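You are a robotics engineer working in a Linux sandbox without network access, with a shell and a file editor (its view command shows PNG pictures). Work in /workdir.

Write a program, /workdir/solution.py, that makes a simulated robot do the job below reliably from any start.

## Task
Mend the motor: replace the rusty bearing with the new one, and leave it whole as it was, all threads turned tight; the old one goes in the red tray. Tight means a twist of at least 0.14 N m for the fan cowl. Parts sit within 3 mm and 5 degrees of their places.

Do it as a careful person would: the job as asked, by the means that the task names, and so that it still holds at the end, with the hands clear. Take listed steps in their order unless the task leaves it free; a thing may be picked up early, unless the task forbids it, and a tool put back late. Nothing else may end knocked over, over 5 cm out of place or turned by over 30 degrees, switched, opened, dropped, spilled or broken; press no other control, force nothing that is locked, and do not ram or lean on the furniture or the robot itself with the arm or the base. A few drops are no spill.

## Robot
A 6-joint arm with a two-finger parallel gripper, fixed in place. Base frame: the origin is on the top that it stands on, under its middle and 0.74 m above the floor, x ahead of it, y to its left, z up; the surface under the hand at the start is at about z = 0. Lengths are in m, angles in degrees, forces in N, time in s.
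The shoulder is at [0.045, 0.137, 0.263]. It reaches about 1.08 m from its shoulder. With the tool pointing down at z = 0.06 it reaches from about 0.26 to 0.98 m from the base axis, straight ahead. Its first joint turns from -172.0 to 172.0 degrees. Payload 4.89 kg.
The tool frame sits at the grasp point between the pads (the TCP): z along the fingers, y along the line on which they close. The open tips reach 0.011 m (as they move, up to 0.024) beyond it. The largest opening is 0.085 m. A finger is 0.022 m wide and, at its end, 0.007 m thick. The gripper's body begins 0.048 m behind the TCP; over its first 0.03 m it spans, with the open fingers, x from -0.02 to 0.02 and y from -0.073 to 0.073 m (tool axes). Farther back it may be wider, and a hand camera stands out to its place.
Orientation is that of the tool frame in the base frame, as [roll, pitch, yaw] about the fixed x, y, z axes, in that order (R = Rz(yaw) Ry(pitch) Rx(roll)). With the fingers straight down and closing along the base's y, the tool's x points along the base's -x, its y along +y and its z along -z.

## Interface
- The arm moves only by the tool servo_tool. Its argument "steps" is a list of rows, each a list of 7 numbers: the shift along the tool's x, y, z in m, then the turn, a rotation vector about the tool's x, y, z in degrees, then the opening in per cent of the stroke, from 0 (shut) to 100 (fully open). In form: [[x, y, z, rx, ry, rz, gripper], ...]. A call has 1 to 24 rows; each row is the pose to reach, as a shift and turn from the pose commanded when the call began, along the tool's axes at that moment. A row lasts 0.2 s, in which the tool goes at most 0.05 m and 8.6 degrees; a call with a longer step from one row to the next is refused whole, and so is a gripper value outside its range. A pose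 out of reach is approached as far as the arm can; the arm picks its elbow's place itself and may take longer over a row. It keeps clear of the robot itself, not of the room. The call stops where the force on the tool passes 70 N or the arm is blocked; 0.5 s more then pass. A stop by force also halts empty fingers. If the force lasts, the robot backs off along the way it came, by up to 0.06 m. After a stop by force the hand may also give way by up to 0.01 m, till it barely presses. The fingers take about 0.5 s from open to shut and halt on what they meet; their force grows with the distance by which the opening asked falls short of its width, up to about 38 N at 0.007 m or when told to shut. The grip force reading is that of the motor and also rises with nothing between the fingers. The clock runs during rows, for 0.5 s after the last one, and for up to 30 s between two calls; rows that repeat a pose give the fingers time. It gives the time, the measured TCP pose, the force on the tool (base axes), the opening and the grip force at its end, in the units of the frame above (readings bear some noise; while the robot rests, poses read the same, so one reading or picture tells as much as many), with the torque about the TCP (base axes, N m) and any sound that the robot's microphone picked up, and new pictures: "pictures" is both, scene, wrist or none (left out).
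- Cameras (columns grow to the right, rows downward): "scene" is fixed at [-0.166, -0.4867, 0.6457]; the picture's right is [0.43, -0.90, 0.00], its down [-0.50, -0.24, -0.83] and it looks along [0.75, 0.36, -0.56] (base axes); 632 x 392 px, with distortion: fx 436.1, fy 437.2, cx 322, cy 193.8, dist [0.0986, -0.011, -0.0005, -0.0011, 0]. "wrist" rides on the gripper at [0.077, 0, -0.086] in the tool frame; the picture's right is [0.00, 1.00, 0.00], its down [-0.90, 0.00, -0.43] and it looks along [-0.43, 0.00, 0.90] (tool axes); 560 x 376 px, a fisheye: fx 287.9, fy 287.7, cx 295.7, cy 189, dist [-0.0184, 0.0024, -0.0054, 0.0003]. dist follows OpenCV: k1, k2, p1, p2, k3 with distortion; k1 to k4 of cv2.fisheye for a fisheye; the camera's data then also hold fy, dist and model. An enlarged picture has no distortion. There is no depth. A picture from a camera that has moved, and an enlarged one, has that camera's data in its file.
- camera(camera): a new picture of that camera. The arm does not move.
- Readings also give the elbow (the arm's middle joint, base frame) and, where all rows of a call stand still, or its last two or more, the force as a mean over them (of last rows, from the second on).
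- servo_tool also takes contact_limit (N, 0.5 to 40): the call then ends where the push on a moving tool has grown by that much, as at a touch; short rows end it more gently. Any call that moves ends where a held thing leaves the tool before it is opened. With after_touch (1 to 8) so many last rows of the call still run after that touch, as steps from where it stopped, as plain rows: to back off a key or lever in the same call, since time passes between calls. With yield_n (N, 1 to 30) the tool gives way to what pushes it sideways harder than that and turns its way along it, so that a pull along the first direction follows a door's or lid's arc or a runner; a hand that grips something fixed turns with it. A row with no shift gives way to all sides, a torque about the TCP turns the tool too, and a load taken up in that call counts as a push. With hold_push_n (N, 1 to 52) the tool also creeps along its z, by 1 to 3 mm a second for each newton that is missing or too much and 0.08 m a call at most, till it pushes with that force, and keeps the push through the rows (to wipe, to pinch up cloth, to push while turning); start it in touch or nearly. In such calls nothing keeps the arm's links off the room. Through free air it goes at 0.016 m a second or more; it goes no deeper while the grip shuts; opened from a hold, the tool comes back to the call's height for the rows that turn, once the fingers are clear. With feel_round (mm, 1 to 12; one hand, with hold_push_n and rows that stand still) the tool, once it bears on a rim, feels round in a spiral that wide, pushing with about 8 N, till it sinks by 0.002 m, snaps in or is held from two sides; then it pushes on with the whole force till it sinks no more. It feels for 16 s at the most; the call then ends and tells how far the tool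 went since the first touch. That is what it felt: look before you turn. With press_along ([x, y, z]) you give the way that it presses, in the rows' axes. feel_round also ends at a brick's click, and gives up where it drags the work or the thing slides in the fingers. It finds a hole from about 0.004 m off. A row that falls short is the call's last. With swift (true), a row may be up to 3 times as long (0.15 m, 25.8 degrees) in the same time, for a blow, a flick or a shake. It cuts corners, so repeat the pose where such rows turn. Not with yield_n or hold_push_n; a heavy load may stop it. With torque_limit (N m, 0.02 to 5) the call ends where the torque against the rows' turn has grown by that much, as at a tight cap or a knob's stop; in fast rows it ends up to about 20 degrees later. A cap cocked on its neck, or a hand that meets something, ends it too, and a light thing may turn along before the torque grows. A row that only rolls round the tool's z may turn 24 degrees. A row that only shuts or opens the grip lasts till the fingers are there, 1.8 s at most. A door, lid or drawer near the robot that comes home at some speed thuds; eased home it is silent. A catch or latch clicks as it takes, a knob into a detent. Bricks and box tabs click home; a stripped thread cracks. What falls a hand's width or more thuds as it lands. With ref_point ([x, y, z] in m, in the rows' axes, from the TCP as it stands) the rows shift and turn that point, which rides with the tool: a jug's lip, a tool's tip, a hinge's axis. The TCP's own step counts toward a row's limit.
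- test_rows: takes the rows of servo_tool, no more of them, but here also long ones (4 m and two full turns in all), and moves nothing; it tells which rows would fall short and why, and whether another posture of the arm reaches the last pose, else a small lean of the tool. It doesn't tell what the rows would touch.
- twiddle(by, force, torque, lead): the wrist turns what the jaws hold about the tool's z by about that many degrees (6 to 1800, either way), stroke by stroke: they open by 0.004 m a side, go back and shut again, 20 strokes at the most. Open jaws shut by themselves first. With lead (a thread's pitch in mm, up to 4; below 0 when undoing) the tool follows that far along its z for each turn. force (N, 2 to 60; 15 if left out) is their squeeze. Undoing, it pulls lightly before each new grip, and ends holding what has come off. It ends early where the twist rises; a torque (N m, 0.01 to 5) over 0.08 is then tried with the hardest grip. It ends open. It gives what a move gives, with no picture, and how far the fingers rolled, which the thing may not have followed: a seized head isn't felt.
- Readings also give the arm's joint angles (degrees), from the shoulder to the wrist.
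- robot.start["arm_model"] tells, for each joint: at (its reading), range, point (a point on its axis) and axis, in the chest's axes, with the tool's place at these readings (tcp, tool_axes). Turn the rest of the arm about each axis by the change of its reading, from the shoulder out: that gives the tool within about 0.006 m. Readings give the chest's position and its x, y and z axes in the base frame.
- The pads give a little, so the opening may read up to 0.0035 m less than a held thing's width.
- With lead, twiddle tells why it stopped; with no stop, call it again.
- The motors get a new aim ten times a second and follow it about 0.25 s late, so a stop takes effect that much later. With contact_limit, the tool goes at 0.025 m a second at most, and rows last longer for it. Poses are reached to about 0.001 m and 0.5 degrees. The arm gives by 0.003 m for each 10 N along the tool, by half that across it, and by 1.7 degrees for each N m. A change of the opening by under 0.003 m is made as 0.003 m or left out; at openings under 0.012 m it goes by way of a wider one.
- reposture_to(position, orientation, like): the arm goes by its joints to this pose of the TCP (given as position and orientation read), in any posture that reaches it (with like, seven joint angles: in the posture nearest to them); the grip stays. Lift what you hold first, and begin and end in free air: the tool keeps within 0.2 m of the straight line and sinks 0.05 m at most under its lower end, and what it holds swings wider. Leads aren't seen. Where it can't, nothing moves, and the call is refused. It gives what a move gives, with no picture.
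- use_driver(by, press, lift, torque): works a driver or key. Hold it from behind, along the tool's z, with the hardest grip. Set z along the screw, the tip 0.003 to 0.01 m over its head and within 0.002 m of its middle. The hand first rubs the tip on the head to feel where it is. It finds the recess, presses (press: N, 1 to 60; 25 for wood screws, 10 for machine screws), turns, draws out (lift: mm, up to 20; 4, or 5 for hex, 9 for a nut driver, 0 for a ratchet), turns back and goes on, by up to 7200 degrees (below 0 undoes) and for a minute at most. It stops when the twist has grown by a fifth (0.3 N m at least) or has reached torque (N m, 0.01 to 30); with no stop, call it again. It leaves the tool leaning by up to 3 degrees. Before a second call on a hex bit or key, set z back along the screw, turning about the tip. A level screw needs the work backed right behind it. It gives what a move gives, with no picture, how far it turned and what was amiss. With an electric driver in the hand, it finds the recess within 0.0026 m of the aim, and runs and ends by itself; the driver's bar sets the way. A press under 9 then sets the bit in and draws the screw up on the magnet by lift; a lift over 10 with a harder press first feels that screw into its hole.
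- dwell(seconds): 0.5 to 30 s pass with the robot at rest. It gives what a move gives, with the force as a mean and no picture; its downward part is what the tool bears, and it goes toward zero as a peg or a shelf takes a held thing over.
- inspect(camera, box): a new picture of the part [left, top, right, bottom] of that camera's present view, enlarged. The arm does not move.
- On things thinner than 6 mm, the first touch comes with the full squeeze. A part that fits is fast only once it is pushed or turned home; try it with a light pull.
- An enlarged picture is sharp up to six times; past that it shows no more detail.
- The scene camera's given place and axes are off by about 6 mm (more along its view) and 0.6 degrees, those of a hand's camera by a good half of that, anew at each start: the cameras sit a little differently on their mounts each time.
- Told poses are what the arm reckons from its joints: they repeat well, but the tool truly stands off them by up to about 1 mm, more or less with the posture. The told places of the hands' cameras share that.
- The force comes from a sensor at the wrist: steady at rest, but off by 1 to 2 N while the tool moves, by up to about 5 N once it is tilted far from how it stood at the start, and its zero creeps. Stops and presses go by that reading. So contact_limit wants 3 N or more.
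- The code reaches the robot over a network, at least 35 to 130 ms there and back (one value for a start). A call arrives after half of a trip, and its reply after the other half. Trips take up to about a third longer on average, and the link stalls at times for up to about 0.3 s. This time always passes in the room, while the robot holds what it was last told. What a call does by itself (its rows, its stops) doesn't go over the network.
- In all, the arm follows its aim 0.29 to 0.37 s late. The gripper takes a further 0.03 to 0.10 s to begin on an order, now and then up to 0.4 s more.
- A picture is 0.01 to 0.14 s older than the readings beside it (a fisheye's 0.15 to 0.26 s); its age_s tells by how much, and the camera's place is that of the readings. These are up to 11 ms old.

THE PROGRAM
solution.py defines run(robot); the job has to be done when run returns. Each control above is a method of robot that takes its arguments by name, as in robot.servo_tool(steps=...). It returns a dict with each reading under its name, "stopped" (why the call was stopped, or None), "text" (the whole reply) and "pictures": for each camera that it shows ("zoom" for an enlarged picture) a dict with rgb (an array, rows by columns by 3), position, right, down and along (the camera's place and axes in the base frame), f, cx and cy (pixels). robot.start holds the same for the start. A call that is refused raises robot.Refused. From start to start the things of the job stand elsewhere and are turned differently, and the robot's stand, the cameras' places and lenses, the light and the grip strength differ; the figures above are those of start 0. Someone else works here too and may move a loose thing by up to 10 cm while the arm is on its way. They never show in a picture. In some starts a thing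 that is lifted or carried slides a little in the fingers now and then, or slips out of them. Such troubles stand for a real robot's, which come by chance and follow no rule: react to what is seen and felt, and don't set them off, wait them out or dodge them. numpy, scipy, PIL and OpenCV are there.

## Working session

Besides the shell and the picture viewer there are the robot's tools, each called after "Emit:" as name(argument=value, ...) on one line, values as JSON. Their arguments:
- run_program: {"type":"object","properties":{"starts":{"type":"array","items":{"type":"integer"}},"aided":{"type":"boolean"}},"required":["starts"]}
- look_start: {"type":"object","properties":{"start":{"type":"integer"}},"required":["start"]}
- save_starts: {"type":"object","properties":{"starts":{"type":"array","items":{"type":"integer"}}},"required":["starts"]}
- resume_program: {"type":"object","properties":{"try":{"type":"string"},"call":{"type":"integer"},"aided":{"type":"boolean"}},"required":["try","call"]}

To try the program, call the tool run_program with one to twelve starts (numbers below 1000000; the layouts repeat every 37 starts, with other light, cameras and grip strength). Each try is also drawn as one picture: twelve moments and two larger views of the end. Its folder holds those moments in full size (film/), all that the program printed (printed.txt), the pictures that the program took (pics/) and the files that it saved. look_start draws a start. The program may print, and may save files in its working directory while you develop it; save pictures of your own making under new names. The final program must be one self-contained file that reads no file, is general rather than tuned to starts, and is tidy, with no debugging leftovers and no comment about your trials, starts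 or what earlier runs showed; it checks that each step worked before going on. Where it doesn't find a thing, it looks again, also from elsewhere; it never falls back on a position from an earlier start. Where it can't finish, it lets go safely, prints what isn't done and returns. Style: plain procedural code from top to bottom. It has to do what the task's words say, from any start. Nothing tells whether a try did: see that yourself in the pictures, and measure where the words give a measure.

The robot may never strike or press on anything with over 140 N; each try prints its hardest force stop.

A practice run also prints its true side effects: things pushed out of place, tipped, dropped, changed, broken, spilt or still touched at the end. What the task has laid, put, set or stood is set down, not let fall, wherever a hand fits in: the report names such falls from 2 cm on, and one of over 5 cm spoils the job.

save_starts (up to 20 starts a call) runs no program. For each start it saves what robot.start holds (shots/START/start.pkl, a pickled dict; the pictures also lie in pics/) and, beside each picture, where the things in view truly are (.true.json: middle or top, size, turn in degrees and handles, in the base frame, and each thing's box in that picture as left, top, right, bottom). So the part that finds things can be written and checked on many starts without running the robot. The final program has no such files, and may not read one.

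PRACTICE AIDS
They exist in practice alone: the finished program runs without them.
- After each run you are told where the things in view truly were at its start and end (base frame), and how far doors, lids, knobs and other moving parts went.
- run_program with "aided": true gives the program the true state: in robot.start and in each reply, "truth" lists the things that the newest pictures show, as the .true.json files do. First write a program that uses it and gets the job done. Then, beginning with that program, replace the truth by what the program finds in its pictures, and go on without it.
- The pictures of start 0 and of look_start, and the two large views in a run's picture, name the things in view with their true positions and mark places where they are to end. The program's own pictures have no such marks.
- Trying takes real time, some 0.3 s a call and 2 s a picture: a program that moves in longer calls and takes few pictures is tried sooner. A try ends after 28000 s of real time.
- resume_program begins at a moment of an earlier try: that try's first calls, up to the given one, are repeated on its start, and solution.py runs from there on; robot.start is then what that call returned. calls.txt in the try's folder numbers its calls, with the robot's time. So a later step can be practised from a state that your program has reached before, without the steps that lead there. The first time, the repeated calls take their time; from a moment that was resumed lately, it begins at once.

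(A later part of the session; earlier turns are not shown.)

```bash
cd /workdir; ls; ls dev; ls runs | tail -30; wc -l dev/*.py solution.py
```

```text
__pycache__
dev
pics
runs
shots
solution.py
start0
aided.py
build.sh
data.py
delta.pkl
e1.py
e2.py
e3.py
e4.py
e5.py
e6.py
e7.py
e8.py
exp1.py
lib.py
main.py
main_v1.py
mk.sh
mont.py
ortho0.py
pk.py
pr.sh
sign.py
t1.py
t2.py
t3.py
t4.py
t5.py
t6.py
t7.py
t8.py
vision.py
wrap.py
015_start18
015_start19
015_start2
015_start3
015_start4
015_start5
016_start37
016_start38
016_start39
016_start40
016_start41
016_start42
016_start43
016_start44
016_start45
016_start46
016_start47
016_start48
017_start74
017_start75
017_start76
017_start77
017_start78
017_start79
017_start80
017_start82
017_start83
017_start85
017_start86
017_start87
   223 dev/aided.py
    14 dev/data.py
    17 dev/e1.py
    14 dev/e2.py
    26 dev/e3.py
    21 dev/e4.py
    40 dev/e5.py
    41 dev/e6.py
    39 dev/e7.py
    33 dev/e8.py
    57 dev/exp1.py
    82 dev/lib.py
   780 dev/main.py
   733 dev/main_v1.py
    10 dev/mont.py
    23 dev/ortho0.py
    12 dev/pk.py
    26 dev/sign.py
    15 dev/t1.py
    33 dev/t2.py
    28 dev/t3.py
    23 dev/t4.py
    50 dev/t5.py
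    16 dev/t6.py
    19 dev/t7.py
    23 dev/t8.py
    89 dev/vision.py
    46 dev/wrap.py
   836 solution.py
  3369 total
```

```bash
cd /workdir; cat dev/main.py
```

```text
"""Replace the rusty rear bearing of a small upright motor.

The cowl is unscrewed, the fan, the end shield and the old bearing are pulled off the shaft, and
the motor is built up again round the new bearing. Every part is found by the concentric rings on
its upper face. Lengths are in m, angles in degrees, forces in N.
"""
from collections import namedtuple
from types import SimpleNamespace

import cv2
import numpy as np
from scipy import ndimage
from scipy.optimize import least_squares
from scipy.spatial.transform import Rotation

# seat: height of the part's underside on the motor; reach: TCP above that underside in a grip;
# press_gap: opening to press it home with; rings, under: radii of the edges on its two faces.
Part = namedtuple("Part", "name width height seat reach press_gap rings under")
COWL = Part("fan cowl", 0.056, 0.056, 0.088, 0.040, None,
            (0.028, 0.0236, 0.0196, 0.01755, 0.01355, 0.01155), (0.028, 0.0259))
FAN = Part("fan", 0.046, 0.014, 0.122, 0.0235, 0.014, (0.02305, 0.02095, 0.00825, 0.00405), (0.0233, 0.004))
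SHIELD = Part("end shield", 0.050, 0.023, 0.096, 0.0235, 0.019, (0.01945, 0.00575), (0.025, 0.0229))
OLD = Part("rusty bearing", 0.030, 0.009, 0.106, 0.0225, None, *[(0.015, 0.01245, 0.0077, 0.005)] * 2)
NEW = Part("new bearing", 0.030, 0.009, 0.106, 0.0245, 0.014, *[(0.0144, 0.0124, 0.00755, 0.0057)] * 2)

# top: middle of a part's upper face; normal: the way in which that face looks.
Pose = namedtuple("Pose", "top normal")

SHAFT_TIP = 0.138
COWL_TOP = COWL.seat + COWL.height
COWL_TWIST = 0.25
TRAY_FLOOR = 0.004
SIGN_DISTANCE = 0.43  # the sign over the bench's back edge hangs this far behind the motor
CARRY_HEIGHT, SURVEY_HEIGHT, SIGN_CLEARANCE = 0.21, 0.36, 0.58

STROKE = 0.085
FINGERTIP = 0.0242  # the nearly shut fingers end this far beyond the TCP
BASE_AXIS = np.array([0.06, 0.0])
SHOULDER_OFFSET = 0.1335
UP = np.array([0.0, 0.0, 1.0])
TRIES = 5

arm = SimpleNamespace()  # the robot, its last reading and the pose commanded to it
bench = SimpleNamespace()  # what has been found on the bench so far


class Unfinished(Exception):
    """The job cannot go on."""


class Retry(Exception):
    """The part is not where or as it should be and has to be taken afresh."""


# ---------------------------------------------------------------- pictures

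def project(pic, points):
    """Pixels of points of the base frame."""
    axes = np.array([pic["right"], pic["down"], pic["along"]])
    local = (np.asarray(points, float) - pic["position"]) @ axes.T
    x, y = np.moveaxis(local[..., :2] / np.maximum(local[..., 2:], 1e-6), -1, 0)
    radius = np.maximum(np.hypot(x, y), 1e-9)
    if pic.get("model") == "fisheye":
        angle = np.arctan(radius)
        scale = angle * np.polyval([*pic["dist"][::-1], 1], angle**2) / radius
        u, v = x * scale, y * scale
    else:
        k1, k2, p1, p2, k3 = pic.get("dist", [0] * 5)
        scale = np.polyval([k3, k2, k1, 1], radius**2)
        u = x * scale + 2 * p1 * x * y + p2 * (radius**2 + 2 * x * x)
        v = y * scale + 2 * p2 * x * y + p1 * (radius**2 + 2 * y * y)
    pixels = np.stack([pic["cx"] + pic["f"] * u, pic["cy"] + pic.get("fy", pic["f"]) * v], -1)
    return np.where((radius < 1.6)[..., None], pixels, -9.0)


def colours(pic, points):
    """Colours seen at an array of points; NaN outside the picture."""
    pixels = project(pic, points).astype(np.float32)
    rgb = cv2.remap(pic["rgb"].astype(np.float32), pixels.reshape(len(pixels), -1, 2), None,
                    cv2.INTER_LINEAR, borderValue=(np.nan,) * 3)
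    return rgb.reshape(*pixels.shape[:-1], 3)


def smoothed(pic):
    return dict(pic, rgb=cv2.GaussianBlur(pic["rgb"], (5, 5), 0.9))


def is_green(rgb):
    red, green, blue = np.moveaxis(rgb, -1, 0)
    return (green**2 > 1.25 * (red + 2) * (blue + 2)) & (green > 0.93 * np.maximum(red, blue))


def is_red(rgb):
    red, green, blue = np.moveaxis(rgb, -1, 0)
    return (red > 1.7 * np.maximum(green, blue) + 8) & (green < 1.35 * blue + 6)


def level_grid(centre, span, pitch):
    ticks = np.arange(-int(span / pitch), int(span / pitch) + 1) * pitch
    x, y = np.meshgrid(ticks, ticks, indexing="ij")
    return np.stack([x, y, np.zeros_like(x)], -1) + centre


def circle(radius, count=72):
    angles = np.linspace(0, 2 * np.pi, count, endpoint=False)
    return radius * np.stack([np.cos(angles), np.sin(angles), np.zeros(count)], -1)


def angle(first, second):
    return np.degrees(np.arctan2(np.linalg.norm(np.cross(first, second)), first @ second))


def tipping(start, end):
    """The shortest rotation that takes one direction to another."""
    axis = np.cross(start, end)
    return Rotation.from_rotvec(angle(start, end) * axis / (np.linalg.norm(axis) + 1e-12), degrees=True)


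def best(scores, grid):
    return scores.max(), grid.reshape(-1, 3)[scores.argmax()]


def peaks(scores, grid, count, apart, least=0):
    """The best points of a scored grid, at some distance from each other."""
    for _ in range(count):
        score, point = best(scores, grid)
        if score > least:
            yield point
        scores = np.where(np.linalg.norm(grid - point, axis=-1) < apart, 0, scores)


def motor_candidates(pic):
    """Places where a black cylinder seems to stand over a dark plate on the green bench."""
    pic = smoothed(pic)
    grid = level_grid(np.zeros(3), 0.85, 0.005)
    toward = (pic["position"] - grid) * [1, 1, 0]
    toward /= np.linalg.norm(toward, axis=-1, keepdims=True) + 1e-9
    across = np.cross(UP, toward)
    level = np.median(pic["rgb"][is_green(pic["rgb"].astype(float))][:, 1])

    def sample(offsets):
        return np.stack([colours(pic, grid + a * toward + b * across + z * UP) for a, b, z in offsets])

    def dark(rgb, limit):
        return ((rgb.max(-1) < limit * level) & ~is_green(rgb)).mean(0)

    cowl = sample([(0, b, z) for b in (-0.02, 0, 0.02) for z in (0.095, 0.115, 0.135)])
    beside = sample([(0, -0.04, 0.12), (0, 0.04, 0.12), (-0.04, 0, COWL_TOP)])
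    plate = sample([p + 0.01 * UP for p in circle(0.046, 8) if p[0] > -0.01])
    around = sample([p for p in circle(0.1, 16) if p[0] > -0.01])
    scores = 2 * dark(cowl, 0.75) + 1 - dark(beside, 0.75) + dark(plate, 1.3) + is_green(around).mean(0)
    in_reach = np.abs(np.linalg.norm(grid, axis=-1) - 0.58) < 0.27
    return [point[:2] for _, point in peaks(ndimage.gaussian_filter(scores, 1) * in_reach, grid, 3, 0.08)]


def red_tray(pic, near, span):
    """Middle of the largest broad red patch, or None."""
    grid = level_grid([*near, 0.02], span, 0.002)
    red = ndimage.binary_fill_holes(is_red(colours(smoothed(pic), grid)))
    labels, count = ndimage.label(ndimage.binary_opening(red, iterations=10))
    if not count:
        return None
    patch = labels == 1 + np.bincount(labels.ravel())[1:].argmax()
    return grid[patch].mean(0)[:2] if patch.sum() * 0.002**2 > 0.004 else None


def ring_scores(pic, radii, centre, normal, span, pitch):
    """For each point of a grid on a plane, how well edges run round it at the radii (up to 1)."""
    flat = level_grid(np.zeros(3), span + max(radii), pitch)
    grid = centre + flat @ tipping(UP, normal).as_matrix().T
    view = cv2.GaussianBlur(np.log(colours(pic, grid) + 12), (5, 5), 0.9)
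    slope = np.nan_to_num(np.gradient(view, axis=0) + 1j * np.gradient(view, axis=1))
    edges = (slope**2).sum(-1) / ((np.abs(slope) ** 2).sum(-1) + 0.006)
    offsets = level_grid(np.zeros(3), max(radii) + 2 * pitch, pitch) @ [1, 1j, 0]
    bands = [np.clip(1 - np.abs(np.abs(offsets) - radius) / pitch, 0, 1) for radius in radii]
    kernel = np.mean([band / band.sum() for band in bands], 0) * np.exp(2j * np.angle(offsets))
    scores = cv2.filter2D(edges.real, -1, kernel.real) + cv2.filter2D(edges.imag, -1, kernel.imag)
    return np.where(np.abs(flat).max(-1) <= span, scores, 0), grid


def best_rings(pic, radii, centre, normal, span, rises, pitch):
    """Score and middle of the best rings on several parallel planes."""
    trials = [best(*ring_scores(pic, radii, centre + rise * normal, normal, span, pitch)) for rise in rises]
    return max(trials, key=lambda trial: trial[0])


def fit_rings(pic, radii, centre, normal):
    """Fit concentric circles to the edges near them: centre, normal and share of them seen."""
    spokes = np.tile(circle(1.0), (len(radii), 1))
    sizes = np.repeat(radii, len(spokes) // len(radii))
    first, plane = np.array([*centre, 0, 0]), tipping(UP, normal)

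    def lean(values):
        return plane * Rotation.from_rotvec([*values[3:], 0])

    def misfit(values, rays, wanted):
        axis = lean(values).apply(UP)
        hits = pic["position"] + rays * ((values[:3] - pic["position"]) @ axis / (rays @ axis))[:, None]
        prior = (values - first) * [0.02, 0.02, 0.02, 0.002, 0.002]
        return np.r_[np.linalg.norm(hits - values[:3], axis=1) - wanted, prior]

    values = first
    for window in (0.0014, 0.001, 0.0007):
        lengths = sizes[:, None] + np.arange(-window, window, 0.00005)
        lines = values[:3] + lean(values).apply(spokes)[:, None] * lengths[..., None]
        profile = cv2.GaussianBlur(np.log(colours(pic, lines) + 12), (9, 1), 2)
        contrast = np.nan_to_num(np.linalg.norm(profile[:, 8:] - profile[:, :-8], axis=-1))
        edge = contrast.argmax(1)
        sharp = (contrast.max(1) > 0.06) & (edge > 0) & (edge < contrast.shape[1] - 1)
        rays = lines[np.arange(len(lines)), edge + 4][sharp] - pic["position"]
        fit = least_squares(misfit, values, args=(rays, sizes[sharp]), loss="cauchy", f_scale=0.00015,
                            x_scale=[0.001] * 3 + [0.03] * 2)
        values = fit.x
    return values[:3], lean(values).apply(UP), (np.abs(fit.fun[:-5]) < 0.0003).sum() / len(sizes)


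def colour_fits(pic, part, centre, normal):
    """Tell apart the parts whose rings are alike."""
    band = centre + tipping(UP, normal).apply(circle(0.01))
    red, green, blue = np.median(np.nan_to_num(colours(pic, band)), 0)
    if part is SHIELD:
        return green > 70 and blue < 1.5 * red and green < 1.3 * red
    if part in (OLD, NEW):
        return (blue > 1.35 * max(red, green)) == (part is NEW)
    return True


def pose_in(pic, part, guess, span, rises):
    """A part's pose near a guessed one, from the face turned to the camera, and the share seen."""
    side = np.sign(guess.normal @ (pic["position"] - guess.top))
    radii, depth = (part.rings, 0) if side > 0 else (part.under, part.height)
    score, centre = best_rings(pic, radii, guess.top - depth * guess.normal, side * guess.normal, span, rises, 0.0005)
    centre, outward, share = fit_rings(pic, radii, centre, side * guess.normal)
    if score < 0.3 or not colour_fits(pic, part, centre, outward):
        share = 0
    return Pose(centre + depth * side * outward, side * outward), share


def likely_poses(pic, part, near):
    """The poses round a point, however tilted, that suit one picture best."""
    sight = (pic["position"] - near) / np.linalg.norm(pic["position"] - near)
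    found = []
    for lean in np.radians([0, 10, 20, 30, 40, 90]):
        for outward in circle(np.sin(lean), int(1 + 42 * np.sin(lean))) + np.cos(lean) * UP:
            for radii in {part.rings, part.under} if outward @ sight > 0.25 else ():
                score, centre = best_rings(pic, radii, near, outward, 0.03, np.arange(-4, 5) * 0.009, 0.001)
                depth, side = (0, 1) if radii == part.rings else (part.height, -1)
                found.append((score, Pose(centre - depth * outward, side * outward)))
    found.sort(key=lambda trial: -trial[0])
    return [pose_in(pic, part, pose, 0.003, (0,))[0] for score, pose in found[:8] if score > 0.3]


def shares_seen(pics, part, pose):
    """How much of a part in a given pose each picture shows, the best first."""
    fits = [pose_in(pic, part, pose, 0.006, (-0.003, 0, 0.003)) for pic in pics]
    return sorted((share * (angle(seen.normal, pose.normal) < 10) for seen, share in fits), reverse=True)


# ---------------------------------------------------------------- the arm

def call(control, **arguments):
    arm.reading = getattr(arm.robot, control)(**arguments)
    arm.snapped |= "snap" in arm.reading["text"]
    return arm.reading


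def measured_place():
    return np.array(arm.reading["position"], float)


def measured_turn():
    return Rotation.from_euler("xyz", arm.reading["orientation"], degrees=True)


def adopt_measured_pose():
    arm.place, arm.turn = measured_place(), measured_turn()


def push():
    """Force with which the hand presses down."""
    return arm.reading["wrist_force"][2]


def first_joint(place):
    x, y = place[:2] - BASE_AXIS
    return np.degrees(np.arctan2(y, x) - np.arcsin(min(1, SHOULDER_OFFSET / np.hypot(x, y))))


def at_ease(xy, nearest=0.36, farthest=0.83):
    """The nearest place at which the arm is neither folded back nor stretched out."""
    distance = np.linalg.norm(xy - BASE_AXIS)
    return BASE_AXIS + (xy - BASE_AXIS) * np.clip(distance, nearest, farthest) / distance


def pointing_down(place, roll):
    """The fingers straight down at a place, with the last joint at the given angle."""
    return Rotation.from_euler("xyz", [180, 0, 180 + first_joint(place) - roll], degrees=True)


def camera_toward(place, way):
    """The fingers straight down, the camera on the given side as far as the last joint allows."""
    roll = first_joint(place) - np.degrees(np.arctan2(-way[1], -way[0]))
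    return pointing_down(place, np.clip((roll + 180) % 360 - 180, -150, 150))


def path_to(place, turn):
    """Shift and swing to a pose in the tool's axes, rolling the way round that the wrist can."""
    swing = (arm.turn.inv() * turn).as_rotvec(degrees=True)
    roll = arm.reading["joint angles"][-1] + swing[2] + first_joint(place) - first_joint(arm.place)
    if abs(roll) > 180 and abs(swing[2]) > 20:
        swing *= 1 - 360 / np.linalg.norm(swing)
    return arm.turn.inv().apply(place - arm.place), swing


def move(place=None, turn=None, step=0.04, **options):
    """Go straight to a pose and let the arm settle; return whether a touch ended the move."""
    place = arm.place if place is None else np.array(place, float)
    turn = arm.turn if turn is None else turn
    for _ in range(20):
        shift, swing = path_to(place, turn)
        count = int(max(1, np.ceil(np.linalg.norm(shift) / step - 0.01), np.ceil(np.linalg.norm(swing) / 8)))
        shares = np.minimum(np.arange(1, min(count + 2, 22) + 1) / count, 1)
        rows = [[*(share * shift).tolist(), *(share * swing).tolist(), arm.opening] for share in shares]
        reading = call("servo_tool", steps=rows, **options)
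        stop, way, done = reading["stopped"] or "", arm.turn.apply(shift), shares[-1]
        if "measured one" in stop:
            adopt_measured_pose()
        else:
            if stop:
                done = np.clip((measured_place() - arm.place) @ way / (way @ way + 1e-12), 0, 1)
            arm.place = arm.place + done * way
            arm.turn = arm.turn * Rotation.from_rotvec(done * swing, degrees=True)
< truncated lines 333-406 >
...measured_turn() * Rotation.from_euler("xyz", start["orientation"], degrees=True).inv()
    lens = dict(lens, position=measured_place() + since.apply(lens["position"] - start["position"]),
                **{axis: since.apply(lens[axis]) for axis in ("right", "down", "along")})
    size = np.array(lens["rgb"].shape[1::-1])
    half = int(np.clip(lens["f"] * radius / np.linalg.norm(point - lens["position"]), 20, size.min() / 2))
    middle = np.clip(project(lens, point), half, size - half).astype(int)
    reply = arm.robot.inspect(camera="wrist", box=[*(middle - half).tolist(), *(middle + half).tolist()])
    return corrected(reply["pictures"]["zoom"])


def look_at(part, guess, span=0.012, rises=(-0.005, 0, 0.005)):
    """The part's upper face as a close-up shows it near a guess, or None."""
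    guess = np.array(guess, float)
    return face_in(close_up(guess, part.width / 2 + span + 0.005), part, guess, span, rises)


def look_on_motor(part):
    """The part's upper face if the part is on the shaft, at its seat or above it."""
    top = part.seat + part.height
    go_over(bench.motor, max(0.19, top + 0.06))
    face = look_at(part, [*bench.motor, top + 0.008], rises=np.arange(-0.008, 0.013, 0.004))
    return face if face and np.linalg.norm(face.top[:2] - bench.motor) < 0.005 else None


def look_in_hand(part):
    """The upper face of the part between the fingers."""
    guess = measured_place() + (part.height - part.reach) * UP
    return look_at(part, guess, 0.008, (-0.008, -0.004, 0, 0.004))


def look_around(part):
    """The part's upper face if it lies anywhere in the wrist camera's view."""
    below = np.array([*arm.place[:2], part.height + 0.002])
    scores, grid = ring_scores(wrist_picture(), part.rings, below, 0.33, 0.001)
    for score, point in peaks(scores, grid, 3, 0.02):
        face = score > 0.33 and look_at(part, point)
        if face:
            return face
    return None


def viewpoints(near):
    """Go to ever more places from which the bench round a point can be seen."""
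    go_over(at_ease(near), CARRY_HEIGHT + 0.02)
    yield
    along = np.array([-bench.front[1], bench.front[0]])
    for xy in (bench.motor, *(bench.motor + 0.15 * bench.front + side * along for side in (0.25, -0.25))):
        xy = at_ease(xy, 0.42, 0.78)
        for roll in (-120, 0, 120):
            go_over(xy, SURVEY_HEIGHT, pointing_down(xy, roll))
            yield


def search_bench(part):
    for _ in viewpoints(bench.seen.get(part, bench.motor)):
        face = look_around(part)
        if face:
            bench.seen[part] = face.top[:2]
            return face
    raise Unfinished(f"the {part.name} is nowhere to be seen standing upright")


def find_tray():
    """Stand over the red tray and note its middle."""
    for _ in viewpoints(bench.tray):
        for _ in range(3):
            middle = red_tray(wrist_picture(), arm.place[:2], 0.35)
            if middle is None:
                break
            bench.tray = middle
            if np.linalg.norm(at_ease(middle) - arm.place[:2]) < 0.03:
                return
            go_over(at_ease(middle), CARRY_HEIGHT + 0.02)
    raise Unfinished("the red tray is nowhere to be seen")


def free_spot():
    """A place on the bare bench in front of the motor with room for a part and the fingers."""
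    along = np.array([-bench.front[1], bench.front[0]])
    for side in (0, 0.12, -0.12):
        xy = at_ease(bench.motor + 0.23 * bench.front + side * along)
        go_over(xy, CARRY_HEIGHT + 0.02)
        grid = level_grid([*xy, 0], 0.3, 0.004)
        bare = ndimage.median_filter(is_green(colours(smoothed(wrist_picture()), grid)), 3)
        room = 0.004 * ndimage.distance_transform_edt(np.pad(bare, 1))[1:-1, 1:-1]
        offsets = grid[..., :2] - bench.motor
        distance = np.linalg.norm(offsets, axis=-1)
        usable = (room > 0.06) & (distance > 0.21) & (offsets @ bench.front > 0.12)
        usable &= np.abs(np.linalg.norm(grid[..., :2] - BASE_AXIS, axis=-1) - 0.6) < 0.23
        if usable.any():
            return peaks((1 + np.minimum(room, 0.08) - 0.2 * distance) * usable, grid, 1, 0)[0][1][:2]
    raise Unfinished("there is no free place on the bench")


# ---------------------------------------------------------------- finding the motor

def approach(xy):
    """Bring the hand from its start to high over a place, keeping hand and upper arm off the sign."""
    here, z = arm.place[:2], arm.place[2]
    outward = (here - BASE_AXIS) / np.linalg.norm(here - BASE_AXIS)
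    behind = (xy - here) @ bench.front - SIGN_DISTANCE
    if behind > 0:
        aside = here - np.clip(0.12 - behind, 0, 0.04) * bench.front
        way = [[*aside, z], [*aside, max(z, min(z + 0.12, 0.5))],
               [*at_ease(aside, 0, 0.49), SIGN_CLEARANCE], [*at_ease(xy, 0, 0.49), SIGN_CLEARANCE]]
    else:
        outward -= min(0, outward @ bench.front) * bench.front
        way = [[*(here + max(0, 0.45 - np.linalg.norm(here - BASE_AXIS)) * outward), z]]
    for place in [*way, [*xy, SURVEY_HEIGHT]]:
        if move(place, step=0.02, contact_limit=8):
            raise Unfinished("the way to the motor is blocked")


def calibrate(guess):
    """Find the motor's axis and the wrist camera's offset from three views of the cowl."""
    blocks, tops = [], []
    for roll in (120, 0, -120):
        go_over(guess, CARRY_HEIGHT, pointing_down(guess, roll))
        face = look_at(COWL, [*guess, COWL_TOP], 0.016, (-0.008, -0.004, 0, 0.004, 0.008))
        if not face:
            return False
        blocks.append(np.hstack([-measured_turn().as_matrix(), np.eye(3)[:, :2]]))
        tops.append(face.top - COWL_TOP * UP)
    blocks, tops = np.vstack(blocks), np.concatenate(tops)
    answer = np.linalg.lstsq(blocks, tops, rcond=None)[0]
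    if np.abs(blocks @ answer - tops).max() > 0.0015:
        return False
    arm.camera_error += answer[:3]
    bench.motor = answer[3:]
    return True


def find_motor():
    """Pick the motor and the red tray out of the scene picture, then measure from close by."""
    for attempt in range(3):
        scene = arm.robot.camera(camera="scene")["pictures"]["scene"]
        for guess in motor_candidates(scene):
            bench.tray = red_tray(scene, guess, 0.35)
            if bench.tray is None:
                continue
            x, y = (guess - bench.tray) / np.linalg.norm(guess - bench.tray)
            bench.motor, bench.front = guess, np.array([y, -x])
            approach(guess)
            go_over(guess, SURVEY_HEIGHT - 0.04, pointing_down(guess, 120))
            face = look_at(COWL, [*guess, COWL_TOP], 0.06, (-0.007, 0, 0.007))
            if face and calibrate(face.top[:2]):
                return
            rise(SURVEY_HEIGHT)
        move(at_height(0.45 + 0.08 * attempt), step=0.02, contact_limit=8)
    raise Unfinished("the motor is nowhere to be seen")


# ---------------------------------------------------------------- handling the parts

def grasp(part, top):
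    """Lower the open fingers round a part, see that it is still there and shut them."""
    open_to(part.width + 0.025)
    go_over(top[:2], max(arm.place[2] - 0.002, top[2] + 0.04))
    touched = lower(top[2] - part.height + part.reach, step=0.004)
    there = look_at(part, top, 0.008, (0,))
    if touched or not there or np.linalg.norm(there.top - top) > 0.004:
        raise Retry("it is not between the fingers")
    open_to(0)
    if abs(arm.reading["grip_width"] - part.width) > 0.004:
        raise Retry("the fingers did not get hold of it")
    arm.held = part


def unscrew():
    for _ in range(3):
        reading = call("twiddle", by=-1440, lead=-2, force=30, torque=0.6)
        adopt_measured_pose()
        if "still held" in reading["text"]:
            return
    arm.held = None
    raise Retry("it does not come off its thread")


def pull_off():
    """Draw the held part up until it no longer clings to the motor."""
    start = measured_place()[2]
    while push() < -3 or measured_place()[2] < start + 0.004:
        if push() < -50 or arm.place[2] > start + 0.05:
            raise Retry("it is stuck")
        move(arm.place + 0.003 * UP, step=0.0015)


def take(part):
    """Get a part into the hand, from the motor or from wherever it lies."""
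    open_to(STROKE)
    face = part in bench.on_motor and look_on_motor(part)
    if face:
        grasp(part, np.array([*bench.motor, face.top[2]]))
        if part is COWL:
            unscrew()
        else:
            pull_off()
        rise(SHAFT_TIP + part.reach + 0.015, step=0.005)
    else:
        bench.on_motor.discard(part)
        face = search_bench(part)
        go_over(face.top[:2], face.top[2] + 0.06)
        face = look_at(part, face.top)
        if not face:
            raise Retry("it is no longer where it was")
        grasp(part, face.top)
    rise(CARRY_HEIGHT)


def set_down(part, xy, floor, turn=None):
    """Stand the held part at a place and note where it is."""
    bench.seen[part] = xy
    go_over(xy, floor + part.reach + 0.03, turn)
    if not lower(floor + part.reach - 0.008, step=0.002):
        raise Retry("nothing bears it")
    bench.on_motor.discard(part)
    open_to(part.width + 0.015)
    rise(floor + part.height + 0.06)


def park(part):
    spot = free_spot()
    set_down(part, spot, 0)
    if not look_at(part, [*spot, part.height]):
        raise Retry("it does not stand where it was put")


def scrap(part):
    """Lay the held part in the red tray, leaning the hand where the robot's base is in the way."""
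    find_tray()
    outward = np.r_[bench.tray, 0] / np.linalg.norm(bench.tray)
    for lean, shift in ((0, 0), (10, 0.01), (20, 0.015), (30, 0.02)):
        xy = bench.tray + shift * outward[:2]
        turn = Rotation.from_rotvec(lean * np.cross(UP, outward), degrees=True) * working_turn(xy)
        if reachable([*xy, TRAY_FLOOR + part.reach - 0.01], turn):
            break
    else:
        raise Unfinished("the red tray is out of reach")
    set_down(part, xy, TRAY_FLOOR, turn)
    if not in_tray(part):
        raise Retry("it does not lie in the red tray")


def in_tray(part):
    find_tray()
    face = look_at(part, [*bench.tray, TRAY_FLOOR + part.height], 0.05, (0,))
    return bool(face) and face.top[2] < TRAY_FLOOR + part.height + 0.01


def put_on_shaft(part):
    """Line the held part up with the shaft and lower it until it bears just above its seat."""
    bench.on_motor.add(part)
    go_over(bench.motor, SHAFT_TIP + part.reach + 0.02)
    face = look_in_hand(part)
    if not face or face.tilt > 6:
        park(part)
        raise Retry("it sits askew in the fingers")
    underside = face.top - part.height * face.normal - measured_place()
    move([*(bench.motor - underside[:2]), arm.place[2]])
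    seated = part.seat - underside[2]
    lower(seated - 0.003, step=0.003)
    if measured_place()[2] > seated + 0.0045:
        move(hold_push_n=14, feel_round=3)
    if measured_place()[2] > seated + (0.018 if part is NEW else 0.007):
        rise(CARRY_HEIGHT, step=0.005)
        park(part)
        raise Retry("it does not go onto the shaft")


def press_home(part):
    """Press a part down the shaft with the fingertips, one on either side of the shaft."""
    home = part.seat + part.height + FINGERTIP
    open_to(part.width + 0.015)
    go_over(bench.motor, SHAFT_TIP + FINGERTIP + 0.012)
    open_to(part.press_gap)
    lower(home - 0.004, step=0.003)
    if measured_place()[2] > home + (0.018 if part is NEW else 0.007):
        raise Retry("it stands too high to be pressed")
    while not (arm.snapped and part is not NEW) and arm.place[2] > home - 0.03:
        if push() > (42 if part is NEW and measured_place()[2] < home + 0.0015 else 52):
            break
        arm.opening = 100 * arm.reading["grip_width"] / STROKE
        move(arm.place - 0.002 * UP, step=0.001)
    gap = measured_place()[2] - home
    rise(measured_place()[2] + 0.003, step=0.005)
    rise(CARRY_HEIGHT - 0.02)
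    if gap > 0.002 or not (arm.snapped or part is NEW):
        raise Retry("it did not go home")


def screw_on(part):
    """Turn the held cowl onto its thread, then try that it bears the twist."""
    for _ in range(2):
        reading = call("twiddle", by=1440, lead=2, force=30, torque=COWL_TWIST)
        if "rose" in reading["text"]:
            break
    adopt_measured_pose()
    open_to(0)
    for _ in range(12):
        move(turn=arm.turn * Rotation.from_rotvec([0, 0, 0.7], degrees=True))
        twist = arm.reading["moment"][2]
        if twist > 0.8 * COWL_TWIST:
            break
    open_to(STROKE)
    if twist < 0.8 * COWL_TWIST:
        raise Retry("it does not turn tight")


def refit(part):
    arm.snapped = False
    put_on_shaft(part)
    if part is COWL:
        screw_on(part)
    else:
        press_home(part)
    open_to(STROKE)
    face = look_on_motor(part)
    if not face or face.tilt > 4 or face.top[2] > part.seat + part.height + 0.003:
        raise Retry("it does not sit in its place")


def relax():
    """Take the strain off the arm, open the fingers and lift them clear."""
    arm.held = None
    move(measured_place())
    open_to(min(STROKE, arm.reading["grip_width"] + 0.015))
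    rise(CARRY_HEIGHT, step=0.01)


def handle(part, deliver):
    """Take a part and deliver it, beginning afresh whenever that goes wrong."""
    for _ in range(TRIES):
        try:
            if arm.held is not part:
                take(part)
            return deliver(part)
        except Retry as trouble:
            reason = f"{part.name}: {trouble}"
            print(reason)
            if arm.held is None or arm.place[2] < CARRY_HEIGHT - 0.001:
                relax()
    raise Unfinished(reason)


def let_go_safely():
    try:
        if arm.held:
            rise(CARRY_HEIGHT, step=0.005)
            set_down(arm.held, free_spot(), 0)
        relax()
    except (Unfinished, Retry, arm.robot.Refused) as trouble:
        print(f"The hand could not be cleared: {trouble}.")


def run(robot):
    vars(arm).update(robot=robot, reading=robot.start, opening=100.0, held=None, snapped=False,
                     camera_error=np.zeros(3))
    vars(bench).update(on_motor={COWL, FAN, SHIELD, OLD}, seen={})
    adopt_measured_pose()
    steps = [(COWL, park), (FAN, park), (SHIELD, park), (OLD, scrap),
             (NEW, refit), (SHIELD, refit), (FAN, refit), (COWL, refit)]
    try:
        find_motor()
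        search_bench(NEW)
        while steps:
            handle(*steps[0])
            steps.pop(0)
        steps.append((OLD, scrap))
        if not in_tray(OLD):
            handle(OLD, scrap)
        go_over(bench.motor, SURVEY_HEIGHT - 0.05)
        print("The motor is mended and the rusty bearing lies in the red tray.")
    except (Unfinished, Retry, robot.Refused) as trouble:
        let_go_safely()
        print(f"Stopped: {trouble}. Not done:", ", ".join(f"{do.__name__} the {part.name}" for part, do in steps))
```

```bash
cd /workdir; sed -n 328,412p dev/main.py
```

```text
        else:
            if stop:
                done = np.clip((measured_place() - arm.place) @ way / (way @ way + 1e-12), 0, 1)
            arm.place = arm.place + done * way
            arm.turn = arm.turn * Rotation.from_rotvec(done * swing, degrees=True)
        if "out of reach" in reading["text"] or "passed its limit" in stop or "blocked" in stop:
            adopt_measured_pose()
            raise Unfinished("the arm cannot go where it has to")
        if arm.held and abs(reading["grip_width"] - arm.held.width) > 0.005:
            arm.held = None
            raise Retry("it slipped out of the fingers")
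        if "left the tool" not in stop and (stop or done == 1):
            return bool(stop)
    raise Unfinished("a move does not come to its end")


def at_height(z):
    return np.array([*arm.place[:2], z])


def rise(z, step=0.02):
    if arm.place[2] < z:
        move(at_height(z), step=step)


def lower(z, step=0.005):
    """Go down feeling for a touch; return whether there was one."""
    return move(at_height(z), step=step, contact_limit=4)


def open_to(width):
    arm.opening = float(min(100, 100 * width / STROKE))
    arm.held = None
    move()


def go_over(xy, z, turn=None):
    """Cross at a safe height and come down to z over a place."""
    height = max(z, CARRY_HEIGHT, arm.place[2])
    turn = working_turn(xy) if turn is None else turn
    if np.linalg.norm(xy - arm.place[:2]) < 0.02 and (arm.turn.inv() * turn).magnitude() < 0.2:
        height = max(z, arm.place[2])
    rise(min(height, CARRY_HEIGHT + 0.02) if np.linalg.norm(arm.place[:2] - BASE_AXIS) < 0.4 else height)
    move([*xy, height], turn)
    if np.linalg.norm(measured_place() - arm.place) > 0.0012 or (measured_turn().inv() * turn).magnitude() > 0.012:
        adopt_measured_pose()
        move([*xy, height], turn)
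    if height > z + 0.001 and move([*xy, z], step=0.01, contact_limit=6):
        rise(CARRY_HEIGHT)
        raise Retry("something is in the way")


def working_turn(xy):
    """Keep the camera's side of the hand away from the leaflet, or from the motor when beside it."""
    outward = xy - bench.motor
    return camera_toward(xy, outward if 0.02 < np.linalg.norm(outward) < 0.16 else bench.front)


def reachable(place, turn):
    shift, swing = path_to(np.array(place), turn)
    reply = arm.robot.test_rows(steps=[[*shift.tolist(), *swing.tolist(), arm.opening]])
    return "short" not in reply["text"]


# ---------------------------------------------------------------- looking

def corrected(pic):
    return dict(pic, position=pic["position"] + measured_turn().apply(arm.camera_error))


def wrist_picture():
    return corrected(arm.robot.camera(camera="wrist")["pictures"]["wrist"])


def close_up(point, radius):
    """An enlarged wrist picture of the surroundings of a point."""
    start = arm.robot.start
    lens = start["pictures"]["wrist"]
    since = measured_turn() * Rotation.from_euler("xyz", start["orientation"], degrees=True).inv()
    lens = dict(lens, position=measured_place() + since.apply(lens["position"] - start["position"]),
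                **{axis: since.apply(lens[axis]) for axis in ("right", "down", "along")})
    size = np.array(lens["rgb"].shape[1::-1])
    half = int(np.clip(lens["f"] * radius / np.linalg.norm(point - lens["position"]), 20, size.min() / 2))
    middle = np.clip(project(lens, point), half, size - half).astype(int)
    reply = arm.robot.inspect(camera="wrist", box=[*(middle - half).tolist(), *(middle + half).tolist()])
```

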